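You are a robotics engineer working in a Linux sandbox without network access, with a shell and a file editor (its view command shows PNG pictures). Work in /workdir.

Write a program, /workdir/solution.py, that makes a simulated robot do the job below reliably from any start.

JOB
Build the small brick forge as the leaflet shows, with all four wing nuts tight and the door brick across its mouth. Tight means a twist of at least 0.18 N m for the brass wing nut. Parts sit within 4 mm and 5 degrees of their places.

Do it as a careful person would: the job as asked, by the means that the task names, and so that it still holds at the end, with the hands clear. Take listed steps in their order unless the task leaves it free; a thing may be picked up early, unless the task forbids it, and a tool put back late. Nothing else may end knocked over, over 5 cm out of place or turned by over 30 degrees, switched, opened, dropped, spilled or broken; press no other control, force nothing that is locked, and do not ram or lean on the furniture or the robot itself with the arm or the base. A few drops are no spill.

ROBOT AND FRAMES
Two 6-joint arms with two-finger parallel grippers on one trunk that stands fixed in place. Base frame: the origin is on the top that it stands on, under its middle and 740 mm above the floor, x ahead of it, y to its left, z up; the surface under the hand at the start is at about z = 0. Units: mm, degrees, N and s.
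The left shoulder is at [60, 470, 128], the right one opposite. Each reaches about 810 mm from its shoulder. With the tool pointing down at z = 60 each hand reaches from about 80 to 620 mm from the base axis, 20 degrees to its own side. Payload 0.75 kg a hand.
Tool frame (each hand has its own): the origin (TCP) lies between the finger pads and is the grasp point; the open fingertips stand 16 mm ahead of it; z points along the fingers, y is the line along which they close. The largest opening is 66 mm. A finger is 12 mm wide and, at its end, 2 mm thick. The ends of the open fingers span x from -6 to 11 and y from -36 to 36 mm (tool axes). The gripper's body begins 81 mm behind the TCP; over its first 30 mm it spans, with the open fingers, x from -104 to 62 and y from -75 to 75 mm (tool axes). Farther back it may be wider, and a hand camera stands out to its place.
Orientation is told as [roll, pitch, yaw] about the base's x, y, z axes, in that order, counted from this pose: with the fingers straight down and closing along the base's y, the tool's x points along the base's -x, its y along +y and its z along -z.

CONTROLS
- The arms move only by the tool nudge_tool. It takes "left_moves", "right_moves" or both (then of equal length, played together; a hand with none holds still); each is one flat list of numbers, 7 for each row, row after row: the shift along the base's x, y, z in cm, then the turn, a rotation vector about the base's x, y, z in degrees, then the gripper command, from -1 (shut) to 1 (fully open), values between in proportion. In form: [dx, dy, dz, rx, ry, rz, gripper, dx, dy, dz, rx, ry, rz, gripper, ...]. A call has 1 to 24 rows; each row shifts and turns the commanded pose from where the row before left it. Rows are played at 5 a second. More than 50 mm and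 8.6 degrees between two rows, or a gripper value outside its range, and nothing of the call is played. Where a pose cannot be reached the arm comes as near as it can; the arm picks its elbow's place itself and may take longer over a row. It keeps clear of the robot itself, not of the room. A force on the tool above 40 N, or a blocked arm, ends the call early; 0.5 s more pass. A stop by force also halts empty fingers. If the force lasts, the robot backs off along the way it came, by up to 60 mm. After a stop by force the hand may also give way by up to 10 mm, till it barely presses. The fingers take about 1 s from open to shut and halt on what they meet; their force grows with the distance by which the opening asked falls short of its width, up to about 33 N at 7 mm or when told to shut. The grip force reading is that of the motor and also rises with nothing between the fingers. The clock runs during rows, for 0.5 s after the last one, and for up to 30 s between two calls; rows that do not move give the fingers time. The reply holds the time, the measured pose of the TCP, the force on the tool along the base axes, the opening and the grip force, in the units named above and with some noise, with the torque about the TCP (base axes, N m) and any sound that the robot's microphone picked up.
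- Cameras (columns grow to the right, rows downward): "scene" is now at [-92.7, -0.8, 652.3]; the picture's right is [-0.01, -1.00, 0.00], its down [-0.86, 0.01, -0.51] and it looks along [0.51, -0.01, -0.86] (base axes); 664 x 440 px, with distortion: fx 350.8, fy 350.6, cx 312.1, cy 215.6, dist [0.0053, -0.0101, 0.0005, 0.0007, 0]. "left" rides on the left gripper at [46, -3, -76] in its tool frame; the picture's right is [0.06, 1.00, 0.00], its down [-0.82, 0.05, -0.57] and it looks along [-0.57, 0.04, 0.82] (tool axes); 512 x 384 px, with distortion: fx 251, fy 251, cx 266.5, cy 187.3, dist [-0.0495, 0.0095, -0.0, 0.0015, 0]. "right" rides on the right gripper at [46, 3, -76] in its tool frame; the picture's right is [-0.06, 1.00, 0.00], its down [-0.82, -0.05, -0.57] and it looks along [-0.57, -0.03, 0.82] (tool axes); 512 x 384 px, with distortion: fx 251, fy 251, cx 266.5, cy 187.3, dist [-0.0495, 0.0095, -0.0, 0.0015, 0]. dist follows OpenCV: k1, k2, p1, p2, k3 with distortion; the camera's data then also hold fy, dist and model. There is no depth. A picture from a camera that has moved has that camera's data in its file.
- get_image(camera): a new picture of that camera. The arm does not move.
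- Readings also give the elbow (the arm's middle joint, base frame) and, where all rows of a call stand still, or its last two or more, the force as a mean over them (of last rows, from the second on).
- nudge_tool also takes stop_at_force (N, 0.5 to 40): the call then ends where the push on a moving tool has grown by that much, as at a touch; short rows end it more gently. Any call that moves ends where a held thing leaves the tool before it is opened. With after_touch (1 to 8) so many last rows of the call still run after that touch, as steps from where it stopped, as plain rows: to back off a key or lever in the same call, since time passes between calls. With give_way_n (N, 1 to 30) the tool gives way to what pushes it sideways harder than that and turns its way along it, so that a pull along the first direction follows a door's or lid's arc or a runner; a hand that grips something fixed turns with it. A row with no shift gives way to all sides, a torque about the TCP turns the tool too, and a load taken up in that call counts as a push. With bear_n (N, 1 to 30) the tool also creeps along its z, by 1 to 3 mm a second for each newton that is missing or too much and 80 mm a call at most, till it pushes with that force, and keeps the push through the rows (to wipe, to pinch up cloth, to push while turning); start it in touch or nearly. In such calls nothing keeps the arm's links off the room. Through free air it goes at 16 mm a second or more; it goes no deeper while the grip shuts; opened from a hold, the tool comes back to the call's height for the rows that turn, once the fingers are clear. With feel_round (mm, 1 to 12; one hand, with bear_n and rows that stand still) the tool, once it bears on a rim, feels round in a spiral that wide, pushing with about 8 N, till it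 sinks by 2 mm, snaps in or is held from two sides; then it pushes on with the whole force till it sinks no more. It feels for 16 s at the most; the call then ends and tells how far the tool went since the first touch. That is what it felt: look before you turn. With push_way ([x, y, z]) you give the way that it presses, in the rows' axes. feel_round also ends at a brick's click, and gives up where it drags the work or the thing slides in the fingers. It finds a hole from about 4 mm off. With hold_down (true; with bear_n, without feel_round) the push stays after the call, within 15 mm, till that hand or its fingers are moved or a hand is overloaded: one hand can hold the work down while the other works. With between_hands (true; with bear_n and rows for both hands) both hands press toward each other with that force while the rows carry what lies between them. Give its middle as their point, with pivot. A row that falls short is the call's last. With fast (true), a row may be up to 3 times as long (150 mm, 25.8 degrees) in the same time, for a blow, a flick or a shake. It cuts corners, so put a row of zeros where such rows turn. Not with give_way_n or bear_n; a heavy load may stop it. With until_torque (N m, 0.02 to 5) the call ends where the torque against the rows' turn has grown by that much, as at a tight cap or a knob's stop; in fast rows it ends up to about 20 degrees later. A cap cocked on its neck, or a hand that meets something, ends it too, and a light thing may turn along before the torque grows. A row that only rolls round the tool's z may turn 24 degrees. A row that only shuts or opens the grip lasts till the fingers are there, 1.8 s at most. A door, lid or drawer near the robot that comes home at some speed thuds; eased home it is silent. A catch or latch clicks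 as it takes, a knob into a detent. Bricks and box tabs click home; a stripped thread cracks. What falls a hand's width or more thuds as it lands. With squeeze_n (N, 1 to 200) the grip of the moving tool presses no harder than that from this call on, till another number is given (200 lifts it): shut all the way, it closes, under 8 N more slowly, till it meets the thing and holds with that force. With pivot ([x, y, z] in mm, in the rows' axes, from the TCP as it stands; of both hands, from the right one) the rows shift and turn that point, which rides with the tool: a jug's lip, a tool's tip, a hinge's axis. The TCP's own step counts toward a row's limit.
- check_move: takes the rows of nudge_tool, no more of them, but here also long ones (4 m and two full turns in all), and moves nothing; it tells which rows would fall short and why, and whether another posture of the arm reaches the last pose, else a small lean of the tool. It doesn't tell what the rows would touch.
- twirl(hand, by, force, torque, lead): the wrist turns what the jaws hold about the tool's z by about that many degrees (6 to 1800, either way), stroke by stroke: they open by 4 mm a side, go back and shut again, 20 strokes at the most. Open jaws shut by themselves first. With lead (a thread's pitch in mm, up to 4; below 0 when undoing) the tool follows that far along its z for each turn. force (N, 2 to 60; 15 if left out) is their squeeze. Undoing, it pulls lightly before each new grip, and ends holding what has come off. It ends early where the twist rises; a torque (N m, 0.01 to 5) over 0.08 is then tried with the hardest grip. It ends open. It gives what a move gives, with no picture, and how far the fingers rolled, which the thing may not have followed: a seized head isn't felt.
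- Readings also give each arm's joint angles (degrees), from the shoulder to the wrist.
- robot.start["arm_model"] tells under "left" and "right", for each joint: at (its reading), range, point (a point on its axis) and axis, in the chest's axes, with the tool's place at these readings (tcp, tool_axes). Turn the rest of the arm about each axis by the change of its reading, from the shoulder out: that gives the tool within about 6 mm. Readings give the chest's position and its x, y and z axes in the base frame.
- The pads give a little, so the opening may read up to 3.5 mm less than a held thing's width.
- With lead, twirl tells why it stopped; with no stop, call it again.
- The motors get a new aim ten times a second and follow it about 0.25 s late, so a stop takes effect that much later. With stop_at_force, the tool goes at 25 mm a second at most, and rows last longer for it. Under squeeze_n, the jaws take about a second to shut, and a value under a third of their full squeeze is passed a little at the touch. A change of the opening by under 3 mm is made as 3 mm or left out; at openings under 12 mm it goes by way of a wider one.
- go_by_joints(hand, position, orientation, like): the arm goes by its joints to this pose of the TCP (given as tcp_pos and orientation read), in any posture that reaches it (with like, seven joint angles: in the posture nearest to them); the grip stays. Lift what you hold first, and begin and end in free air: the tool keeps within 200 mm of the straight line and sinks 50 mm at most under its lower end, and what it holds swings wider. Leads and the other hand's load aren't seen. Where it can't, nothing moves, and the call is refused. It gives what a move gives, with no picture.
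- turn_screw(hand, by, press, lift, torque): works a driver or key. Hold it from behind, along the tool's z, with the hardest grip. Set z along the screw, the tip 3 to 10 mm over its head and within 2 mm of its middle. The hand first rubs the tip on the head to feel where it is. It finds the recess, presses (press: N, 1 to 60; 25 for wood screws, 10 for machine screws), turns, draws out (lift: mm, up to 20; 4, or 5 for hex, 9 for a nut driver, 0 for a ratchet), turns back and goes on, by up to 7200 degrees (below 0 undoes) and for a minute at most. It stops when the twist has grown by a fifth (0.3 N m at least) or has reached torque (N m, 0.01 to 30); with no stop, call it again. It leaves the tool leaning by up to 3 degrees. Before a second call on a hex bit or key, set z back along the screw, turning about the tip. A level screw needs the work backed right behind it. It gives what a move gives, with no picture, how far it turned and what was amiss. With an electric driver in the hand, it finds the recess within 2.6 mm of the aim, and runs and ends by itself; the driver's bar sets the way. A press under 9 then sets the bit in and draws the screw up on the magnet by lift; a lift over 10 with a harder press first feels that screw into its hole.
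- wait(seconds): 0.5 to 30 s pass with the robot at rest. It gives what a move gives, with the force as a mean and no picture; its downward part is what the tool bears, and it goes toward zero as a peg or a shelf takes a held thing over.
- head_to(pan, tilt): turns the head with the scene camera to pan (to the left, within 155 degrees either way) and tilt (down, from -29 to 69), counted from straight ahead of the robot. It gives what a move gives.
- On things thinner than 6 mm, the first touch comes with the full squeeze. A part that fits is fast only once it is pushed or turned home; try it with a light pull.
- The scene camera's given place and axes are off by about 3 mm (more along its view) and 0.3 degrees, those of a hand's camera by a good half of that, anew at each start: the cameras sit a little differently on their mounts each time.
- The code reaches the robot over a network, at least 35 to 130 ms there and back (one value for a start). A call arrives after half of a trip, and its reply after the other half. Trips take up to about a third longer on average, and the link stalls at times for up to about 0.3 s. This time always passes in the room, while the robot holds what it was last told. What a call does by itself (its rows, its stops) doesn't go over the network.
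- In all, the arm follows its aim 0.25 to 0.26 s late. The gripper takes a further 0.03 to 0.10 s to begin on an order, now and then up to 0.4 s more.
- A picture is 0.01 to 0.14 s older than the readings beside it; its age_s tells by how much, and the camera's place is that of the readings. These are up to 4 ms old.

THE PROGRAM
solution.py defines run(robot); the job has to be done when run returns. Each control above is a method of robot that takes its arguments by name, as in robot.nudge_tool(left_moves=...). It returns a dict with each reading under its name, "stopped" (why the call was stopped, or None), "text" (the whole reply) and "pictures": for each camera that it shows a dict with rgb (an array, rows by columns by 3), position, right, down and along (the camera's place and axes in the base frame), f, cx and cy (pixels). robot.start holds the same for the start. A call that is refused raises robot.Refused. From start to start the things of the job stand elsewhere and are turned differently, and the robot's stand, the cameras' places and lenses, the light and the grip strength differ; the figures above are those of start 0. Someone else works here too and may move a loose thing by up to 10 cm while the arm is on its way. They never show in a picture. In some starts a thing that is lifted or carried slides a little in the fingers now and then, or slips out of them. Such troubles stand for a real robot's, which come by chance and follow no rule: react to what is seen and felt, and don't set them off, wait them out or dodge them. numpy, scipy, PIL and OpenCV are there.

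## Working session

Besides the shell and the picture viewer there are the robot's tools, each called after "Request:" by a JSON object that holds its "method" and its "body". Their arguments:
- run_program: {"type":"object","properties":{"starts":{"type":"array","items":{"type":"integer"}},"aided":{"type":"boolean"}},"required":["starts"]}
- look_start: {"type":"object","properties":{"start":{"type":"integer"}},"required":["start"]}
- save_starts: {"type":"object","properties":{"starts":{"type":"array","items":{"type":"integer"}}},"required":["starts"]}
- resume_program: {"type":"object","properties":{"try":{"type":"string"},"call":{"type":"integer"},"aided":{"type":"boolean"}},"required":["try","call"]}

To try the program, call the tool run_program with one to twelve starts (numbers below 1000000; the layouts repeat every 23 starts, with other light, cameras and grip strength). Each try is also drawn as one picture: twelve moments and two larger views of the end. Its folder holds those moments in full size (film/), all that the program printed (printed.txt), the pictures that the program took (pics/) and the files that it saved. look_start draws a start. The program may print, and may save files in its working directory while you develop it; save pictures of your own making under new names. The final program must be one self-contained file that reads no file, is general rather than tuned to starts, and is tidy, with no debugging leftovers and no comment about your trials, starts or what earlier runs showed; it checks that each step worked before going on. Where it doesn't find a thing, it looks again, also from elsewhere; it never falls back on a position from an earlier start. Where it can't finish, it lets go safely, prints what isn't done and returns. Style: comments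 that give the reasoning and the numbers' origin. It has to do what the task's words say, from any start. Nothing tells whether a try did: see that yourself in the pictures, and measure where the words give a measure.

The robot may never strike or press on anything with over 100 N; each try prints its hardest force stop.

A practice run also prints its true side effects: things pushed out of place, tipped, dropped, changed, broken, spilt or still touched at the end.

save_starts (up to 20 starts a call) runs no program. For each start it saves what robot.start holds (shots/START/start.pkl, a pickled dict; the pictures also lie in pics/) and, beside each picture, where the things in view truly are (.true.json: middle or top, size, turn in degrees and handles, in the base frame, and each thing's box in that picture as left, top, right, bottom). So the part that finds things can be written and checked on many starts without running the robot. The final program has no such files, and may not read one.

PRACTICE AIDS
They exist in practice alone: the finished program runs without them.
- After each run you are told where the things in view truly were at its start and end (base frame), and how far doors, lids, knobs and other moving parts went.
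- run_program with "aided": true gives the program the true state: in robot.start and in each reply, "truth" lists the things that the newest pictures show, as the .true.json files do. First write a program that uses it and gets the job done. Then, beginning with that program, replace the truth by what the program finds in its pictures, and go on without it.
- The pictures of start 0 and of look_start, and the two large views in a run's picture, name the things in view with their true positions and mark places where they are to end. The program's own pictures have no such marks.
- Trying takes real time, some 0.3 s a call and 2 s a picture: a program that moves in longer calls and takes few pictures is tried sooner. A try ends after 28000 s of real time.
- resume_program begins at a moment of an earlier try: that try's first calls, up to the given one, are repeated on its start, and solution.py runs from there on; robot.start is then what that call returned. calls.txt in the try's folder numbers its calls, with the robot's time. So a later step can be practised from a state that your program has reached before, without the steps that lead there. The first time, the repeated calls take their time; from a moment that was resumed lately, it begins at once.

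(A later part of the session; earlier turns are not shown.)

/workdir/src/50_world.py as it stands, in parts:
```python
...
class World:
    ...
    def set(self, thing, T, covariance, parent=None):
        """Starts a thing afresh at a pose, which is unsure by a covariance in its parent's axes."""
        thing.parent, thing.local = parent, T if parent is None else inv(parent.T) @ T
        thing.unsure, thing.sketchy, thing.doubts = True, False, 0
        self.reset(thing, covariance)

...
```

Request:
{"method": "run_program", "body": {"starts": [219,220,221,222,223,224,225,226,227,228,229,230], "aided": false}}

```text
start 219: the program ran to its end; ended at 1957 s after 1104 calls; force stops 0; side effects: none; picture: runs/039_start219/film.png
truly, at the start (base frame, mm): forge base middle [323.0, -132.0, 74.0], turned -85.0 degrees; wall brick middle [184.0, 40.0, 16.0], turned -84.0 degrees; wall brick middle [251.0, 122.0, 16.0], turned -79.0 degrees; wall brick middle [77.0, 234.0, 16.0], turned 31.0 degrees; wall brick middle [182.0, 309.0, 16.0], turned 171.0 degrees; short brick middle [385.0, 58.0, 16.0], turned -85.0 degrees; roof brick middle [316.0, -292.0, 16.0], turned -180.0 degrees; clamp strap middle [301.0, -387.0, 15.0], turned 9.0 degrees; short brick middle [627.0, 214.0, 16.0], turned -62.0 degrees; roof brick middle [135.0, -161.0, 16.0], turned -69.0 degrees; clamp strap middle [310.0, -442.0, 15.0], turned 9.0 degrees; burner brick middle [440.0, -430.0, 28.0], turned 96.0 degrees; gas burner middle [359.0, 368.0, 74.0], turned 23.0 degrees; door brick middle [504.0, 18.0, 37.0], turned -60.0 degrees; brass wing nut middle [489.0, -189.0, 5.0], turned 100.0 degrees; brass wing nut middle [231.0, -545.0, 5.0], turned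 -156.0 degrees
truly, at the end (base frame, mm): forge base middle [323.0, -132.0, 74.0], turned -85.0 degrees; wall brick middle [338.0, -72.0, 54.0], turned -84.0 degrees; wall brick middle [349.0, -190.0, 54.0], turned -85.0 degrees; wall brick middle [339.0, -71.0, 86.0], turned -85.0 degrees; wall brick middle [349.0, -190.0, 86.0], turned -85.0 degrees; roof brick middle [395.0, -126.0, 118.0], turned 96.0 degrees; clamp strap middle [395.0, -126.0, 136.0], turned -85.0 degrees; roof brick middle [294.0, -135.0, 118.0], turned -85.0 degrees; clamp strap middle [293.0, -134.0, 136.0], turned -85.0 degrees; burner brick middle [343.0, -131.0, 130.0], turned 95.0 degrees; gas burner middle [343.0, -132.0, 181.0], turned -107.0 degrees; door brick middle [249.0, -140.0, 75.0], turned -85.0 degrees; brass wing nut middle [288.0, -77.0, 148.0], turned -158.0 degrees; brass wing nut middle [299.0, -194.0, 148.0], turned 175.0 degrees; brass wing nut middle [389.0, -67.0, 148.0], turned -168.0 degrees; brass wing nut middle [401.0, -184.0, 148.0], turned -35.0 degrees
The forge is built and its wing nuts are tight.

start 220: the program ran to its end; ended at 1923 s after 1068 calls; force stops 0; side effects: none; picture: runs/039_start220/film.png
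truly, at the start (base frame, mm): forge base middle [295.0, -20.0, 74.0], turned -89.0 degrees; wall brick middle [275.0, 115.0, 16.0], turned -89.0 degrees; wall brick middle [74.0, 140.0, 16.0], turned 92.0 degrees; wall brick middle [184.0, 251.0, 16.0], turned -100.0 degrees; wall brick middle [304.0, 400.0, 16.0], turned -134.0 degrees; short brick middle [325.0, 219.0, 16.0], turned -34.0 degrees; roof brick middle [48.0, -210.0, 16.0], turned -20.0 degrees; clamp strap middle [278.0, -409.0, 15.0], turned 15.0 degrees; short brick middle [527.0, 316.0, 16.0], turned 61.0 degrees; roof brick middle [229.0, -226.0, 16.0], turned -80.0 degrees; clamp strap middle [293.0, -463.0, 15.0], turned 15.0 degrees; burner brick middle [457.0, -228.0, 28.0], turned -5.0 degrees; gas burner middle [448.0, 287.0, 74.0], turned -45.0 degrees; door brick middle [452.0, 165.0, 37.0], turned 126.0 degrees; brass wing nut middle [440.0, -75.0, 5.0], turned 99.0 degrees; brass wing nut middle [272.0, -568.0, 5.0], turned -10.0 degrees
truly, at the end (base frame, mm): forge base middle [295.0, -19.0, 74.0], turned -89.0 degrees; wall brick middle [315.0, 41.0, 54.0], turned 92.0 degrees; wall brick middle [317.0, -78.0, 54.0], turned 91.0 degrees; wall brick middle [315.0, 40.0, 86.0], turned 91.0 degrees; wall brick middle [317.0, -78.0, 86.0], turned 91.0 degrees; roof brick middle [265.0, -21.0, 118.0], turned -89.0 degrees; clamp strap middle [367.0, -19.0, 136.0], turned 91.0 degrees; roof brick middle [368.0, -19.0, 118.0], turned 91.0 degrees; clamp strap middle [265.0, -20.0, 136.0], turned 90.0 degrees; burner brick middle [317.0, -19.0, 130.0], turned 91.0 degrees; gas burner middle [317.0, -20.0, 181.0], turned -48.0 degrees; door brick middle [221.0, -21.0, 75.0], turned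 -89.0 degrees; brass wing nut middle [366.0, 41.0, 148.0], turned -38.0 degrees; brass wing nut middle [264.0, 39.0, 148.0], turned 137.0 degrees; brass wing nut middle [369.0, -77.0, 148.0], turned 19.0 degrees; brass wing nut middle [267.0, -79.0, 148.0], turned 169.0 degrees
The forge is built and its wing nuts are tight.

start 221: the program ran to its end; ended at 1838 s after 1080 calls; force stops 0; side effects: none; picture: runs/039_start221/film.png
truly, at the start (base frame, mm): forge base middle [342.0, 23.0, 74.0], turned -88.0 degrees; wall brick middle [336.0, 157.0, 16.0], turned -89.0 degrees; wall brick middle [256.0, 259.0, 16.0], turned -102.0 degrees; wall brick middle [599.0, 340.0, 16.0], turned -124.0 degrees; wall brick middle [217.0, 351.0, 16.0], turned 108.0 degrees; short brick middle [486.0, 202.0, 16.0], turned 97.0 degrees; roof brick middle [146.0, -129.0, 16.0], turned -79.0 degrees; clamp strap middle [354.0, -332.0, 15.0], turned 7.0 degrees; short brick middle [288.0, 509.0, 16.0], turned -8.0 degrees; roof brick middle [541.0, -305.0, 16.0], turned -106.0 degrees; clamp strap middle [361.0, -388.0, 15.0], turned 7.0 degrees; burner brick middle [322.0, -198.0, 28.0], turned -143.0 degrees; gas burner middle [515.0, 497.0, 74.0], turned 132.0 degrees; door brick middle [514.0, 57.0, 37.0], turned -96.0 degrees; brass wing nut middle [384.0, -480.0, 5.0], turned -138.0 degrees; brass wing nut middle [44.0, -270.0, 5.0], turned -81.0 degrees
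truly, at the end (base frame, mm): forge base middle [342.0, 23.0, 74.0], turned -88.0 degrees; wall brick middle [365.0, -36.0, 54.0], turned -88.0 degrees; wall brick middle [361.0, 83.0, 54.0], turned 92.0 degrees; wall brick middle [365.0, -35.0, 86.0], turned -88.0 degrees; wall brick middle [361.0, 83.0, 86.0], turned 92.0 degrees; roof brick middle [415.0, 25.0, 118.0], turned -88.0 degrees; clamp strap middle [414.0, 25.0, 136.0], turned -89.0 degrees; roof brick middle [313.0, 23.0, 118.0], turned -87.0 degrees; clamp strap middle [312.0, 21.0, 136.0], turned 91.0 degrees; burner brick middle [364.0, 23.0, 130.0], turned 92.0 degrees; gas burner middle [363.0, 23.0, 181.0], turned -87.0 degrees; door brick middle [268.0, 19.0, 75.0], turned 93.0 degrees; brass wing nut middle [315.0, -37.0, 148.0], turned 19.0 degrees; brass wing nut middle [310.0, 81.0, 148.0], turned 136.0 degrees; brass wing nut middle [417.0, -33.0, 148.0], turned 160.0 degrees; brass wing nut middle [412.0, 85.0, 148.0], turned -103.0 degrees
The forge is built and its wing nuts are tight.

start 222: the program ran to its end; ended at 1774 s after 1002 calls; force stops 1, the hardest at 43 N; side effects: none; picture: runs/039_start222/film.png
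truly, at the start (base frame, mm): forge base middle [315.0, -91.0, 74.0], turned -92.0 degrees; wall brick middle [298.0, 69.0, 16.0], turned -92.0 degrees; wall brick middle [280.0, 129.0, 16.0], turned -89.0 degrees; wall brick middle [286.0, 215.0, 16.0], turned -115.0 degrees; wall brick middle [209.0, 330.0, 16.0], turned 106.0 degrees; short brick middle [487.0, -51.0, 16.0], turned -133.0 degrees; roof brick middle [122.0, -212.0, 16.0], turned -73.0 degrees; clamp strap middle [286.0, -462.0, 15.0], turned 2.0 degrees; short brick middle [532.0, 264.0, 16.0], turned 34.0 degrees; roof brick middle [495.0, -323.0, 16.0], turned -84.0 degrees; clamp strap middle [289.0, -518.0, 15.0], turned 2.0 degrees; burner brick middle [357.0, -320.0, 28.0], turned -25.0 degrees; gas burner middle [629.0, 278.0, 74.0], turned 115.0 degrees; door brick middle [469.0, 131.0, 37.0], turned -16.0 degrees; brass wing nut middle [643.0, -352.0, 5.0], turned -101.0 degrees; brass wing nut middle [569.0, -538.0, 5.0], turned 14.0 degrees
truly, at the end (base frame, mm): forge base middle [315.0, -91.0, 74.0], turned -92.0 degrees; wall brick middle [339.0, -34.0, 54.0], turned -92.0 degrees; wall brick middle [334.0, -152.0, 54.0], turned -93.0 degrees; wall brick middle [339.0, -33.0, 86.0], turned 88.0 degrees; wall brick middle [335.0, -151.0, 86.0], turned -92.0 degrees; roof brick middle [285.0, -91.0, 118.0], turned -92.0 degrees; clamp strap middle [387.0, -95.0, 136.0], turned -92.0 degrees; roof brick middle [389.0, -94.0, 118.0], turned -92.0 degrees; clamp strap middle [286.0, -89.0, 136.0], turned 87.0 degrees; burner brick middle [338.0, -93.0, 130.0], turned -93.0 degrees; gas burner middle [338.0, -94.0, 181.0], turned -14.0 degrees; door brick middle [241.0, -88.0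, 75.0], turned -92.0 degrees; brass wing nut middle [390.0, -35.0, 148.0], turned 108.0 degrees; brass wing nut middle [288.0, -31.0, 148.0], turned 138.0 degrees; brass wing nut middle [283.0, -149.0, 148.0], turned -51.0 degrees; brass wing nut middle [385.0, -153.0, 148.0], turned -3.0 degrees
The forge is built and its wing nuts are tight.

start 223: the program ran to its end; ended at 1942 s after 1071 calls; force stops 0; side effects: none; picture: runs/039_start223/film.png
truly, at the start (base frame, mm): forge base middle [304.0, -133.0, 74.0], turned -89.0 degrees; wall brick middle [98.0, -141.0, 16.0], turned -166.0 degrees; wall brick middle [486.0, -18.0, 16.0], turned -168.0 degrees; wall brick middle [206.0, 168.0, 16.0], turned -89.0 degrees; wall brick middle [214.0, 283.0, 16.0], turned -96.0 degrees; short brick middle [506.0, 297.0, 16.0], turned 73.0 degrees; roof brick middle [303.0, -342.0, 16.0], turned 101.0 degrees; clamp strap middle [290.0, -465.0, 15.0], turned -7.0 degrees; short brick middle [418.0, 430.0, 16.0], turned 166.0 degrees; roof brick middle [491.0, -255.0, 16.0], turned 105.0 degrees; clamp strap middle [283.0, -521.0, 15.0], turned -7.0 degrees; burner brick middle [468.0, -477.0, 28.0], turned 134.0 degrees; gas burner middle [340.0, 316.0, 74.0], turned -5.0 degrees; door brick middle [486.0, 191.0, 37.0], turned 170.0 degrees; brass wing nut middle [108.0, -281.0, 5.0], turned 39.0 degrees; brass wing nut middle [217.0, -300.0, 5.0], turned 13.0 degrees
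truly, at the end (base frame, mm): forge base middle [304.0, -133.0, 74.0], turned -89.0 degrees; wall brick middle [327.0, -191.0, 54.0], turned -89.0 degrees; wall brick middle [324.0, -73.0, 54.0], turned -89.0 degrees; wall brick middle [325.0, -74.0, 86.0], turned -89.0 degrees; wall brick middle [327.0, -191.0, 86.0], turned 91.0 degrees; roof brick middle [274.0, -135.0, 118.0], turned -89.0 degrees; clamp strap middle [377.0, -132.0, 136.0], turned -90.0 degrees; roof brick middle [376.0, -133.0, 118.0], turned 91.0 degrees; clamp strap middle [275.0, -133.0, 136.0], turned -90.0 degrees; burner brick middle [325.0, -133.0, 130.0], turned -89.0 degrees; gas burner middle [325.0, -134.0, 181.0], turned -142.0 degrees; door brick middle [231.0, -135.0, 75.0], turned 91.0 degrees; brass wing nut middle [377.0, -191.0, 148.0], turned 155.0 degrees; brass wing nut middle [275.0, -193.0, 148.0], turned 3.0 degrees; brass wing nut middle [376.0, -73.0, 148.0], turned 6.0 degrees; brass wing nut middle [274.0, -75.0, 148.0], turned 18.0 degrees
The forge is built and its wing nuts are tight.

start 224: the program ran to its end; ended at 1837 s after 1058 calls; force stops 0; side effects: none; picture: runs/039_start224/film.png
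truly, at the start (base frame, mm): forge base middle [311.0, -64.0, 74.0], turned -90.0 degrees; wall brick middle [129.0, 74.0, 16.0], turned -28.0 degrees; wall brick middle [240.0, 164.0, 16.0], turned 16.0 degrees; wall brick middle [351.0, 383.0, 16.0], turned -2.0 degrees; wall brick middle [216.0, 373.0, 16.0], turned -55.0 degrees; short brick middle [339.0, 188.0, 16.0], turned -128.0 degrees; roof brick middle [83.0, -134.0, 16.0], turned -123.0 degrees; clamp strap middle [291.0, -433.0, 15.0], turned 10.0 degrees; short brick middle [557.0, 237.0, 16.0], turned 139.0 degrees; roof brick middle [257.0, -290.0, 16.0], turned 63.0 degrees; clamp strap middle [301.0, -488.0, 15.0], turned 10.0 degrees; burner brick middle [435.0, -371.0, 28.0], turned 88.0 degrees; gas burner middle [447.0, 243.0, 74.0], turned -74.0 degrees; door brick middle [462.0, 120.0, 37.0], turned -42.0 degrees; brass wing nut middle [514.0, -328.0, 5.0], turned 86.0 degrees; brass wing nut middle [507.0, -107.0, 5.0], turned -69.0 degrees
truly, at the end (base frame, mm): forge base middle [311.0, -64.0, 74.0], turned -90.0 degrees; wall brick middle [332.0, -124.0, 54.0], turned 90.0 degrees; wall brick middle [333.0, -5.0, 54.0], turned 90.0 degrees; wall brick middle [332.0, -6.0, 86.0], turned 90.0 degrees; wall brick middle [332.0, -123.0, 86.0], turned 90.0 degrees; roof brick middle [282.0, -64.0, 118.0], turned 90.0 degrees; clamp strap middle [383.0, -64.0, 136.0], turned 89.0 degrees; roof brick middle [384.0, -65.0, 118.0], turned 90.0 degrees; clamp strap middle [281.0, -65.0, 136.0], turned 90.0 degrees; burner brick middle [332.0, -65.0, 130.0], turned 89.0 degrees; gas burner middle [331.0, -65.0, 181.0], turned -76.0 degrees; door brick middle [238.0, -65.0, 75.0], turned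 90.0 degrees; brass wing nut middle [282.0, -5.0, 148.0], turned -175.0 degrees; brass wing nut middle [384.0, -6.0, 148.0], turned 148.0 degrees; brass wing nut middle [383.0, -124.0, 148.0], turned -2.0 degrees; brass wing nut middle [281.0, -123.0, 148.0], turned 18.0 degrees
The forge is built and its wing nuts are tight.

start 225: the program ran to its end; ended at 1961 s after 1126 calls; force stops 0; side effects: none; picture: runs/039_start225/film.png
truly, at the start (base frame, mm): forge base middle [309.0, -113.0, 74.0], turned -86.0 degrees; wall brick middle [178.0, 50.0, 16.0], turned -84.0 degrees; wall brick middle [426.0, 95.0, 16.0], turned -89.0 degrees; wall brick middle [269.0, 195.0, 16.0], turned -82.0 degrees; wall brick middle [337.0, 344.0, 16.0], turned -15.0 degrees; short brick middle [149.0, 311.0, 16.0], turned 66.0 degrees; roof brick middle [109.0, -131.0, 16.0], turned 71.0 degrees; clamp strap middle [277.0, -494.0, 15.0], turned 11.0 degrees; short brick middle [526.0, 327.0, 16.0], turned -13.0 degrees; roof brick middle [538.0, -415.0, 16.0], turned -109.0 degrees; clamp strap middle [288.0, -549.0, 15.0], turned 11.0 degrees; burner brick middle [333.0, -328.0, 28.0], turned 107.0 degrees; gas burner middle [465.0, 13.0, 74.0], turned -86.0 degrees; door brick middle [494.0, -123.0, 37.0], turned -49.0 degrees; brass wing nut middle [294.0, -652.0, 5.0], turned -32.0 degrees; brass wing nut middle [416.0, -320.0, 5.0], turned -170.0 degrees
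truly, at the end (base frame, mm): forge base middle [309.0, -113.0, 74.0], turned -86.0 degrees; wall brick middle [336.0, -170.0, 54.0], turned 93.0 degrees; wall brick middle [327.0, -53.0, 54.0], turned -86.0 degrees; wall brick middle [326.0, -53.0, 86.0], turned 94.0 degrees; wall brick middle [335.0, -170.0, 86.0], turned 93.0 degrees; roof brick middle [381.0, -109.0, 118.0], turned 94.0 degrees; clamp strap middle [382.0, -107.0, 136.0], turned -87.0 degrees; roof brick middle [281.0, -115.0, 118.0], turned -86.0 degrees; clamp strap middle [280.0, -115.0, 136.0], turned 93.0 degrees; burner brick middle [330.0, -113.0, 130.0], turned 94.0 degrees; gas burner middle [329.0, -113.0, 181.0], turned -75.0 degrees; door brick middle [235.0, -117.0, 75.0], turned -86.0 degrees; brass wing nut middle [284.0, -174.0, 148.0], turned 5.0 degrees; brass wing nut middle [385.0, -167.0, 148.0], turned -17.0 degrees; brass wing nut middle [378.0, -49.0, 148.0], turned 10.0 degrees; brass wing nut middle [276.0, -56.0, 148.0], turned 17.0 degrees
The forge is built and its wing nuts are tight.

start 226: the program ran to its end; ended at 1816 s after 1088 calls; force stops 0; side effects: none; picture: runs/039_start226/film.png
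truly, at the start (base frame, mm): forge base middle [320.0, -114.0, 74.0], turned -91.0 degrees; wall brick middle [311.0, 52.0, 16.0], turned -87.0 degrees; wall brick middle [227.0, 132.0, 16.0], turned -76.0 degrees; wall brick middle [150.0, 214.0, 16.0], turned 99.0 degrees; wall brick middle [293.0, 300.0, 16.0], turned -74.0 degrees; short brick middle [398.0, 457.0, 16.0], turned -155.0 degrees; roof brick middle [153.0, -240.0, 16.0], turned -81.0 degrees; clamp strap middle [256.0, -443.0, 15.0], turned 14.0 degrees; short brick middle [511.0, -8.0, 16.0], turned 82.0 degrees; roof brick middle [359.0, -316.0, 16.0], turned -109.0 degrees; clamp strap middle [270.0, -497.0, 15.0], turned 14.0 degrees; burner brick middle [507.0, -276.0, 28.0], turned -110.0 degrees; gas burner middle [402.0, 138.0, 74.0], turned -168.0 degrees; door brick middle [571.0, 230.0, 37.0], turned -138.0 degrees; brass wing nut middle [428.0, -573.0, 5.0], turned -148.0 degrees; brass wing nut middle [606.0, -353.0, 5.0], turned -89.0 degrees
truly, at the end (base frame, mm): forge base middle [320.0, -114.0, 74.0], turned -91.0 degrees; wall brick middle [341.0, -56.0, 54.0], turned -91.0 degrees; wall brick middle [341.0, -173.0, 54.0], turned 89.0 degrees; wall brick middle [342.0, -55.0, 86.0], turned 90.0 degrees; wall brick middle [341.0, -172.0, 86.0], turned 89.0 degrees; roof brick middle [291.0, -114.0, 118.0], turned -90.0 degrees; clamp strap middle [391.0, -115.0, 136.0], turned -91.0 degrees; roof brick middle [391.0, -115.0, 118.0], turned 89.0 degrees; clamp strap middle [290.0, -112.0, 136.0], turned 88.0 degrees; burner brick middle [341.0, -116.0, 130.0], turned -91.0 degrees; gas burner middle [342.0, -116.0, 181.0], turned -143.0 degrees; door brick middle [248.0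, -115.0, 75.0], turned -90.0 degrees; brass wing nut middle [289.0, -172.0, 148.0], turned -170.0 degrees; brass wing nut middle [393.0, -56.0, 148.0], turned -127.0 degrees; brass wing nut middle [391.0, -174.0, 148.0], turned 167.0 degrees; brass wing nut middle [291.0, -54.0, 148.0], turned 20.0 degrees
The forge is built and its wing nuts are tight.

start 227: the program ran to its end; ended at 1651 s after 975 calls; force stops 0; side effects: none; picture: runs/039_start227/film.png
truly, at the start (base frame, mm): forge base middle [313.0, -90.0, 74.0], turned -90.0 degrees; wall brick middle [116.0, -2.0, 16.0], turned -176.0 degrees; wall brick middle [294.0, 181.0, 16.0], turned -70.0 degrees; wall brick middle [373.0, 85.0, 16.0], turned -90.0 degrees; wall brick middle [346.0, 423.0, 16.0], turned -115.0 degrees; short brick middle [489.0, -50.0, 16.0], turned -155.0 degrees; roof brick middle [48.0, -172.0, 16.0], turned 143.0 degrees; clamp strap middle [371.0, -445.0, 15.0], turned 2.0 degrees; short brick middle [197.0, 73.0, 16.0], turned 70.0 degrees; roof brick middle [320.0, -294.0, 16.0], turned 96.0 degrees; clamp strap middle [372.0, -501.0, 15.0], turned 2.0 degrees; burner brick middle [447.0, -317.0, 28.0], turned -179.0 degrees; gas burner middle [480.0, 215.0, 74.0], turned 63.0 degrees; door brick middle [563.0, 251.0, 37.0], turned 66.0 degrees; brass wing nut middle [244.0, -435.0, 5.0], turned 156.0 degrees; brass wing nut middle [388.0, -563.0, 5.0], turned 83.0 degrees
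truly, at the end (base frame, mm): forge base middle [314.0, -90.0, 74.0], turned -90.0 degrees; wall brick middle [336.0, -149.0, 54.0], turned 90.0 degrees; wall brick middle [335.0, -30.0, 86.0], turned -90.0 degrees; wall brick middle [334.0, -31.0, 54.0], turned -90.0 degrees; wall brick middle [334.0, -148.0, 86.0], turned -90.0 degrees; roof brick middle [284.0, -90.0, 118.0], turned -90.0 degrees; clamp strap middle [385.0, -91.0, 136.0], turned 90.0 degrees; roof brick middle [387.0, -89.0, 118.0], turned -90.0 degrees; clamp strap middle [284.0, -90.0, 136.0], turned -91.0 degrees; burner brick middle [335.0, -90.0, 130.0], turned -90.0 degrees; gas burner middle [335.0, -90.0, 181.0], turned 72.0 degrees; door brick middle [242.0, -91.0, 75.0], turned 89.0 degrees; brass wing nut middle [284.0, -31.0, 148.0], turned 166.0 degrees; brass wing nut middle [284.0, -149.0, 148.0], turned 11.0 degrees; brass wing nut middle [386.0, -31.0, 148.0], turned -70.0 degrees; brass wing nut middle [386.0, -149.0, 148.0], turned -3.0 degrees
The forge is built and its wing nuts are tight.

start 228: the program ran to its end; ended at 1826 s after 1037 calls; force stops 1, the hardest at 40 N; side effects: none; picture: runs/039_start228/film.png
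truly, at the start (base frame, mm): forge base middle [308.0, -95.0, 74.0], turned -84.0 degrees; wall brick middle [264.0, 62.0, 16.0], turned -93.0 degrees; wall brick middle [100.0, -119.0, 16.0], turned 40.0 degrees; wall brick middle [303.0, 171.0, 16.0], turned 79.0 degrees; wall brick middle [271.0, 290.0, 16.0], turned 48.0 degrees; short brick middle [112.0, 112.0, 16.0], turned 152.0 degrees; roof brick middle [86.0, -279.0, 16.0], turned -43.0 degrees; clamp strap middle [262.0, -429.0, 15.0], turned 2.0 degrees; short brick middle [500.0, -178.0, 16.0], turned -118.0 degrees; roof brick middle [247.0, -309.0, 16.0], turned -66.0 degrees; clamp strap middle [263.0, -485.0, 15.0], turned 2.0 degrees; burner brick middle [380.0, -303.0, 28.0], turned -91.0 degrees; gas burner middle [636.0, 250.0, 74.0], turned 131.0 degrees; door brick middle [654.0, 177.0, 37.0], turned -180.0 degrees; brass wing nut middle [443.0, -373.0, 5.0], turned -160.0 degrees; brass wing nut middle [609.0, -343.0, 5.0], turned -88.0 degrees
truly, at the end (base frame, mm): forge base middle [308.0, -95.0, 74.0], turned -84.0 degrees; wall brick middle [323.0, -35.0, 54.0], turned -84.0 degrees; wall brick middle [335.0, -152.0, 54.0], turned 96.0 degrees; wall brick middle [323.0, -35.0, 86.0], turned 96.0 degrees; wall brick middle [334.0, -153.0, 86.0], turned 96.0 degrees; roof brick middle [278.0, -99.0, 118.0], turned 96.0 degrees; clamp strap middle [381.0, -89.0, 136.0], turned -84.0 degrees; roof brick middle [381.0, -87.0, 118.0], turned -84.0 degrees; clamp strap middle [278.0, -98.0, 136.0], turned 95.0 degrees; burner brick middle [329.0, -93.0, 130.0], turned -85.0 degrees; gas burner middle [329.0, -92.0, 181.0], turned 101.0 degrees; door brick middle [236.0, -104.0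, 75.0], turned -85.0 degrees; brass wing nut middle [374.0, -29.0, 148.0], turned -90.0 degrees; brass wing nut middle [284.0, -157.0, 148.0], turned 175.0 degrees; brass wing nut middle [273.0, -40.0, 148.0], turned -157.0 degrees; brass wing nut middle [386.0, -147.0, 148.0], turned 143.0 degrees
The forge is built and its wing nuts are tight.

start 229: the program ran to its end; ended at 1945 s after 1108 calls; force stops 0; side effects: none; picture: runs/039_start229/film.png
truly, at the start (base frame, mm): forge base middle [313.0, -90.0, 74.0], turned -90.0 degrees; wall brick middle [246.0, 61.0, 16.0], turned -104.0 degrees; wall brick middle [226.0, 151.0, 16.0], turned -86.0 degrees; wall brick middle [323.0, 210.0, 16.0], turned -91.0 degrees; wall brick middle [253.0, 273.0, 16.0], turned -96.0 degrees; short brick middle [209.0, 405.0, 16.0], turned 83.0 degrees; roof brick middle [222.0, -364.0, 16.0], turned 156.0 degrees; clamp strap middle [346.0, -455.0, 15.0], turned 1.0 degrees; short brick middle [401.0, 74.0, 16.0], turned 136.0 degrees; roof brick middle [142.0, -162.0, 16.0], turned 101.0 degrees; clamp strap middle [348.0, -511.0, 15.0], turned 1.0 degrees; burner brick middle [458.0, -325.0, 28.0], turned -25.0 degrees; gas burner middle [487.0, 144.0, 74.0], turned -88.0 degrees; door brick middle [495.0, -155.0, 37.0], turned 77.0 degrees; brass wing nut middle [598.0, -383.0, 5.0], turned 34.0 degrees; brass wing nut middle [628.0, -447.0, 5.0], turned 64.0 degrees
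truly, at the end (base frame, mm): forge base middle [314.0, -90.0, 74.0], turned -90.0 degrees; wall brick middle [335.0, -31.0, 54.0], turned -89.0 degrees; wall brick middle [336.0, -149.0, 54.0], turned -91.0 degrees; wall brick middle [336.0, -31.0, 86.0], turned 90.0 degrees; wall brick middle [336.0, -148.0, 86.0], turned 90.0 degrees; roof brick middle [285.0, -89.0, 118.0], turned 90.0 degrees; clamp strap middle [385.0, -90.0, 136.0], turned -90.0 degrees; roof brick middle [385.0, -90.0, 118.0], turned 90.0 degrees; clamp strap middle [284.0, -89.0, 136.0], turned 89.0 degrees; burner brick middle [335.0, -92.0, 130.0], turned -90.0 degrees; gas burner middle [335.0, -93.0, 181.0], turned -79.0 degrees; door brick middle [241.0, -90.0, 75.0], turned 90.0 degrees; brass wing nut middle [284.0, -31.0, 148.0], turned -156.0 degrees; brass wing nut middle [284.0, -149.0, 148.0], turned -163.0 degrees; brass wing nut middle [386.0, -31.0, 148.0], turned 175.0 degrees; brass wing nut middle [386.0, -149.0, 148.0], turned -66.0 degrees
The forge is built and its wing nuts are tight.

start 230: the program ran to its end; ended at 1860 s after 1097 calls; force stops 0; side effects: none; picture: runs/039_start230/film.png
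truly, at the start (base frame, mm): forge base middle [196.0, -31.0, 74.0], turned -88.0 degrees; wall brick middle [240.0, 113.0, 16.0], turned -97.0 degrees; wall brick middle [260.0, 189.0, 16.0], turned -88.0 degrees; wall brick middle [319.0, 255.0, 16.0], turned -85.0 degrees; wall brick middle [265.0, 444.0, 16.0], turned -4.0 degrees; short brick middle [526.0, 230.0, 16.0], turned -132.0 degrees; roof brick middle [180.0, -246.0, 16.0], turned -89.0 degrees; clamp strap middle [234.0, -445.0, 15.0], turned 32.0 degrees; short brick middle [391.0, -128.0, 16.0], turned 66.0 degrees; roof brick middle [320.0, -291.0, 16.0], turned -85.0 degrees; clamp strap middle [264.0, -493.0, 15.0], turned 32.0 degrees; burner brick middle [429.0, -271.0, 28.0], turned -82.0 degrees; gas burner middle [202.0, 317.0, 74.0], turned -74.0 degrees; door brick middle [359.0, 24.0, 37.0], turned -97.0 degrees; brass wing nut middle [248.0, -334.0, 5.0], turned 109.0 degrees; brass wing nut middle [519.0, -554.0, 5.0], turned 168.0 degrees
truly, at the end (base frame, mm): forge base middle [196.0, -31.0, 74.0], turned -88.0 degrees; wall brick middle [214.0, 29.0, 54.0], turned -87.0 degrees; wall brick middle [220.0, -89.0, 54.0], turned -88.0 degrees; wall brick middle [215.0, 29.0, 86.0], turned 93.0 degrees; wall brick middle [219.0, -90.0, 86.0], turned 93.0 degrees; roof brick middle [269.0, -28.0, 118.0], turned -88.0 degrees; clamp strap middle [268.0, -28.0, 136.0], turned 91.0 degrees; roof brick middle [166.0, -33.0, 118.0], turned -87.0 degrees; clamp strap middle [166.0, -33.0, 136.0], turned -88.0 degrees; burner brick middle [218.0, -31.0, 130.0], turned 93.0 degrees; gas burner middle [217.0, -30.0, 181.0], turned -86.0 degrees; door brick middle [123.0, -34.0, 75.0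], turned 92.0 degrees; brass wing nut middle [266.0, 31.0, 148.0], turned 105.0 degrees; brass wing nut middle [169.0, -91.0, 148.0], turned -147.0 degrees; brass wing nut middle [164.0, 27.0, 148.0], turned 3.0 degrees; brass wing nut middle [271.0, -87.0, 148.0], turned -7.0 degrees
The forge is built and its wing nuts are tight.
```

```bash
cd /workdir; ls runs/039_start219 | head -20; ls runs/039_start219/film; ls runs/039_start219/pics | wc -l; cat runs/039_start219/printed.txt; tail -5 runs/039_start219/calls.txt; cat dev/end.py
```

```text
calls.txt
film
film.png
pics
printed.txt
solution.py
00_0s.png
01_78s.png
02_285s.png
03_495s.png
04_663s.png
05_812s.png
06_1065s.png
07_1230s.png
08_1380s.png
09_1554s.png
10_1804s.png
11_1957s.png
428
The forge is built and its wing nuts are tight.
1100 1945.3 s nudge_tool
1101 1947.7 s nudge_tool
1102 1947.8 s get_image
1103 1953.6 s nudge_tool
1104 1956.6 s nudge_tool
#!/usr/bin/env python3
"""last seen true offset of each part from its place, in the forge's frame"""
import sys,pickle,numpy as np
PL={'wall':[(0,y,z,0) for y in (59,-59) for z in (54,86)],'short':[(58,0,54,90),(58,0,86,90)],'roof':[(x,0,118,90) for x in (51,-51)],'clamp':[(x,0,136.5,90) for x in (51,-51)],
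 'brass':[(x,y,148,None) for x in (51,-51) for y in (59,-59)],'burner':[(0,0,130,90)],'gas':[(0,0,181.5,None)],'door':[(-95,0,75,90)]}
for run in sys.argv[1:]:
    f=open(run+'/pics.pkl','rb');base=None;last={}
    while True:
        try: c,cam,_,truth,_=pickle.load(f)
        except EOFError: break
        for t in truth or []:
            if 'base' in t['name']: base=t
        if not base: continue
        y=np.radians(base['yaw']+90);R=np.array([[np.cos(y),-np.sin(y)],[np.sin(y),np.cos(y)]]);o=np.array(base['centre'][:2])+R[:,0]*21.5
        for t in truth or []:
            k=t['name'].split()[0]
            for i,p in enumerate(PL.get(k,[])):
                d=np.r_[(np.array(t['centre'][:2])-o)@R,t['centre'][2]]-p[:3]
                if np.linalg.norm(d)<15: last[k,i]=(c,d,0 if p[3] is None else (t['yaw']-base['yaw']-90-p[3]+90)%180-90,t.get('tilt'))
    miss=[(k,i) for k in PL for i in range(len(PL[k])) if (k,i) not in last]
    worst=sorted(last.items(),key=lambda kv:-np.linalg.norm(kv[1][1]))[:3]
    print(run[-12:],'unseen',miss,' '.join(f'{k}{i}@{c}:{np.linalg.norm(d):.1f}({d[0]:.0f},{d[1]:.0f},{d[2]:.0f})/{a:.0f}' for (k,i),(c,d,a,_) in worst),'maxyaw',max(abs(v[2]) for v in last.values()))
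```

View /workdir/runs/039_start222/film.png

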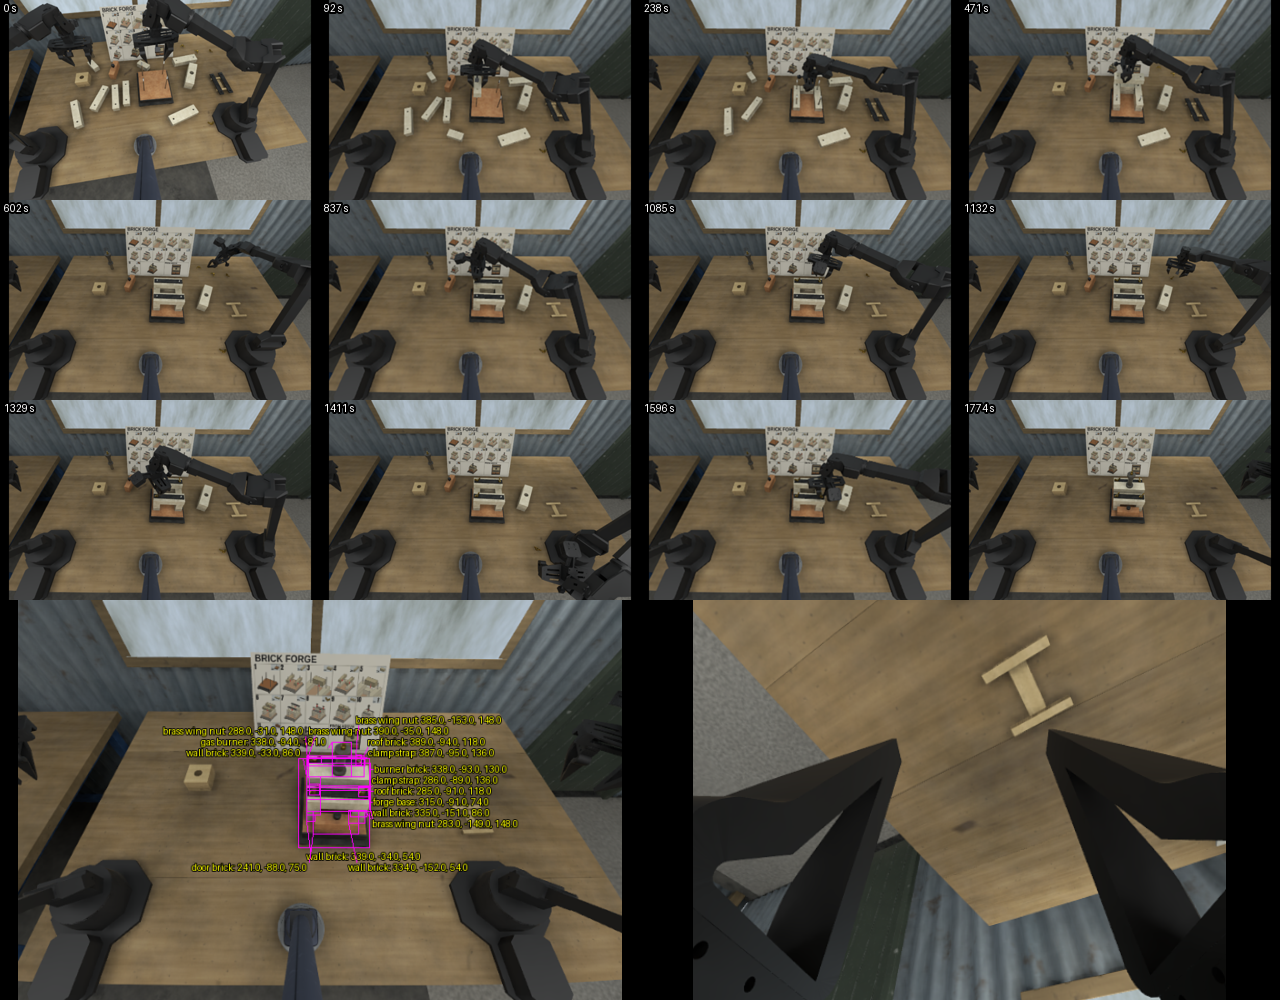

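```bash
cd /workdir; cat > dev/rep.py <<'P'
#!/usr/bin/env python3
"""offsets from an end report typed as: start | base x y yaw | kind x y z yaw ; ..."""
import sys,numpy as np
PL={'w':[(0,y,z,0) for y in (59,-59) for z in (54,86)],'r':[(x,0,118,90) for x in (51,-51)],'c':[(x,0,136.5,90) for x in (51,-51)],
 'n':[(x,y,148,None) for x in (51,-51) for y in (59,-59)],'b':[(0,0,130,90)],'g':[(0,0,181.5,None)],'d':[(-95,0,75,90)]}
for line in open(sys.argv[1]):
    if not line.strip(): continue
    s,b,rest=line.split('|');bx,by,byaw=map(float,b.split())
    y=np.radians(byaw+90);R=np.array([[np.cos(y),-np.sin(y)],[np.sin(y),np.cos(y)]]);o=np.array([bx,by])+R[:,0]*21.5
    out=[];used=set()
    for it in rest.split(';'):
        k,*v=it.split();v=list(map(float,v))
        l=np.r_[(np.array(v[:2])-o)@R,v[2]]
        i=min(range(len(PL[k])),key=lambda i:np.linalg.norm(l-PL[k][i][:3]));used.add((k,i))
        a=0 if k in 'ng' else (v[3]-byaw+90)%180-90
        out.append((np.linalg.norm(l-PL[k][i][:3]),abs(a),k))
    print(s,'places filled',len(used),'of 15; worst %.1f mm (%s), %.0f deg'%(max(out)[0],max(out)[2],max(o[1] for o in out)))
P
cat > tmp/rep39.txt <<'P'
219|323 -132 -85|w 338 -72 54 -84;w 349 -190 54 -85;w 339 -71 86 -85;w 349 -190 86 -85;r 395 -126 118 96;c 395 -126 136 -85;r 294 -135 118 -85;c 293 -134 136 -85;b 343 -131 130 95;g 343 -132 181;d 249 -140 75 -85;n 288 -77 148;n 299 -194 148;n 389 -67 148;n 401 -184 148
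220|295 -19 -89|w 315 41 54 92;w 317 -78 54 91;w 315 40 86 91;w 317 -78 86 91;r 265 -21 118 -89;c 367 -19 136 91;r 368 -19 118 91;c 265 -20 136 90;b 317 -19 130 91;g 317 -20 181;d 221 -21 75 -89;n 366 41 148;n 264 39 148;n 369 -77 148;n 267 -79 148
221|342 23 -88|w 365 -36 54 -88;w 361 83 54 92;w 365 -35 86 -88;w 361 83 86 92;r 415 25 118 -88;c 414 25 136 -89;r 313 23 118 -87;c 312 21 136 91;b 364 23 130 92;g 363 23 181;d 268 19 75 93;n 315 -37 148;n 310 81 148;n 417 -33 148;n 412 85 148
222|315 -91 -92|w 339 -34 54 -92;w 334 -152 54 -93;w 339 -33 86 88;w 335 -151 86 -92;r 285 -91 118 -92;c 387 -95 136 -92;r 389 -94 118 -92;c 286 -89 136 87;b 338 -93 130 -93;g 338 -94 181;d 241 -88 75 -92;n 390 -35 148;n 288 -31 148;n 283 -149 148;n 385 -153 148
223|304 -133 -89|w 327 -191 54 -89;w 324 -73 54 -89;w 325 -74 86 -89;w 327 -191 86 91;r 274 -135 118 -89;c 377 -132 136 -90;r 376 -133 118 91;c 275 -133 136 -90;b 325 -133 130 -89;g 325 -134 181;d 231 -135 75 91;n 377 -191 148;n 275 -193 148;n 376 -73 148;n 274 -75 148
224|311 -64 -90|w 332 -124 54 90;w 333 -5 54 90;w 332 -6 86 90;w 332 -123 86 90;r 282 -64 118 90;c 383 -64 136 89;r 384 -65 118 90;c 281 -65 136 90;b 332 -65 130 89;g 331 -65 181;d 238 -65 75 90;n 282 -5 148;n 384 -6 148;n 383 -124 148;n 281 -123 148
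225|309 -113 -86|w 336 -170 54 93;w 327 -53 54 -86;w 326 -53 86 94;w 335 -170 86 93;r 381 -109 118 94;c 382 -107 136 -87;r 281 -115 118 -86;c 280 -115 136 93;b 330 -113 130 94;g 329 -113 181;d 235 -117 75 -86;n 284 -174 148;n 385 -167 148;n 378 -49 148;n 276 -56 148
226|320 -114 -91|w 341 -56 54 -91;w 341 -173 54 89;w 342 -55 86 90;w 341 -172 86 89;r 291 -114 118 -90;c 391 -115 136 -91;r 391 -115 118 89;c 290 -112 136 88;b 341 -116 130 -91;g 342 -116 181;d 248 -115 75 -90;n 289 -172 148;n 393 -56 148;n 391 -174 148;n 291 -54 148
227|314 -90 -90|w 336 -149 54 90;w 335 -30 86 -90;w 334 -31 54 -90;w 334 -148 86 -90;r 284 -90 118 -90;c 385 -91 136 90;r 387 -89 118 -90;c 284 -90 136 -91;b 335 -90 130 -90;g 335 -90 181;d 242 -91 75 89;n 284 -31 148;n 284 -149 148;n 386 -31 148;n 386 -149 148
228|308 -95 -84|w 323 -35 54 -84;w 335 -152 54 96;w 323 -35 86 96;w 334 -153 86 96;r 278 -99 118 96;c 381 -89 136 -84;r 381 -87 118 -84;c 278 -98 136 95;b 329 -93 130 -85;g 329 -92 181;d 236 -104 75 -85;n 374 -29 148;n 284 -157 148;n 273 -40 148;n 386 -147 148
229|314 -90 -90|w 335 -31 54 -89;w 336 -149 54 -91;w 336 -31 86 90;w 336 -148 86 90;r 285 -89 118 90;c 385 -90 136 -90;r 385 -90 118 90;c 284 -89 136 89;b 335 -92 130 -90;g 335 -93 181;d 241 -90 75 90;n 284 -31 148;n 284 -149 148;n 386 -31 148;n 386 -149 148
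230|196 -31 -88|w 214 29 54 -87;w 220 -89 54 -88;w 215 29 86 93;w 219 -90 86 93;r 269 -28 118 -88;c 268 -28 136 91;r 166 -33 118 -87;c 166 -33 136 -88;b 218 -31 130 93;g 217 -30 181;d 123 -34 75 92;n 266 31 148;n 169 -91 148;n 164 27 148;n 271 -87 148
P
python3 dev/rep.py tmp/rep39.txt; ls runs/039_start219/pics | head -20; cat runs/039_start219/pics/$(ls runs/039_start219/pics | grep json | sed -n 30p); sed -n 1,30p runs/039_start219/calls.txt; cat runs/039_start219/calls.txt | awk '{print $4}' | sort | uniq -c
```

```text
219 places filled 15 of 15; worst 2.4 mm (g), 1 deg
220 places filled 15 of 15; worst 1.6 mm (r), 1 deg
221 places filled 15 of 15; worst 1.5 mm (d), 1 deg
222 places filled 15 of 15; worst 2.8 mm (g), 1 deg
223 places filled 15 of 15; worst 1.6 mm (r), 1 deg
224 places filled 15 of 15; worst 1.9 mm (g), 1 deg
225 places filled 15 of 15; worst 2.1 mm (g), 1 deg
226 places filled 15 of 15; worst 2.7 mm (d), 1 deg
227 places filled 15 of 15; worst 1.9 mm (c), 1 deg
228 places filled 15 of 15; worst 2.2 mm (w), 1 deg
229 places filled 15 of 15; worst 3.1 mm (g), 1 deg
230 places filled 15 of 15; worst 1.5 mm (w), 1 deg
000_left.json
000_left.png
000_right.json
000_right.png
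000_scene.json
000_scene.png
005_scene.json
005_scene.png
007_scene.json
007_scene.png
009_scene.json
009_scene.png
012_left.json
012_left.png
014_left.json
014_left.png
017_left.json
017_left.png
021_right.json
021_right.png
{"position": [309.4, 138.1, 144.1], "right": [0.2666, -0.9638, -0.0007], "down": [-0.7793, -0.2159, 0.5883], "along": [-0.5671, -0.1563, -0.8087], "f": 251.0, "cx": 266.5, "cy": 187.3, "fy": 251.0, "dist": [-0.0495, 0.0095, -0.0, 0.0015, 0], "model": "radial", "age_s": 0.11}1 3.9 s nudge_tool
2 8.2 s nudge_tool
3 9.6 s head_to
4 9.7 s get_image
5 11.8 s head_to
6 11.8 s get_image
7 13.3 s head_to
8 13.4 s get_image
9 23.5 s nudge_tool
10 23.6 s get_image
11 26.4 s nudge_tool
12 26.5 s get_image
13 28.5 s nudge_tool
14 28.6 s get_image
15 32.7 s nudge_tool
16 34.8 s nudge_tool
17 34.8 s get_image
18 37.6 s nudge_tool
19 37.6 s get_image
20 39.8 s nudge_tool
21 39.9 s get_image
22 40.2 s get_image
23 45.9 s nudge_tool
24 46.0 s get_image
25 47.2 s get_image
26 50.5 s nudge_tool
27 50.6 s get_image
28 51.7 s get_image
29 55.4 s nudge_tool
30 55.5 s get_image
    211 get_image
     54 go_by_joints
      3 head_to
    832 nudge_tool
      4 wait
```

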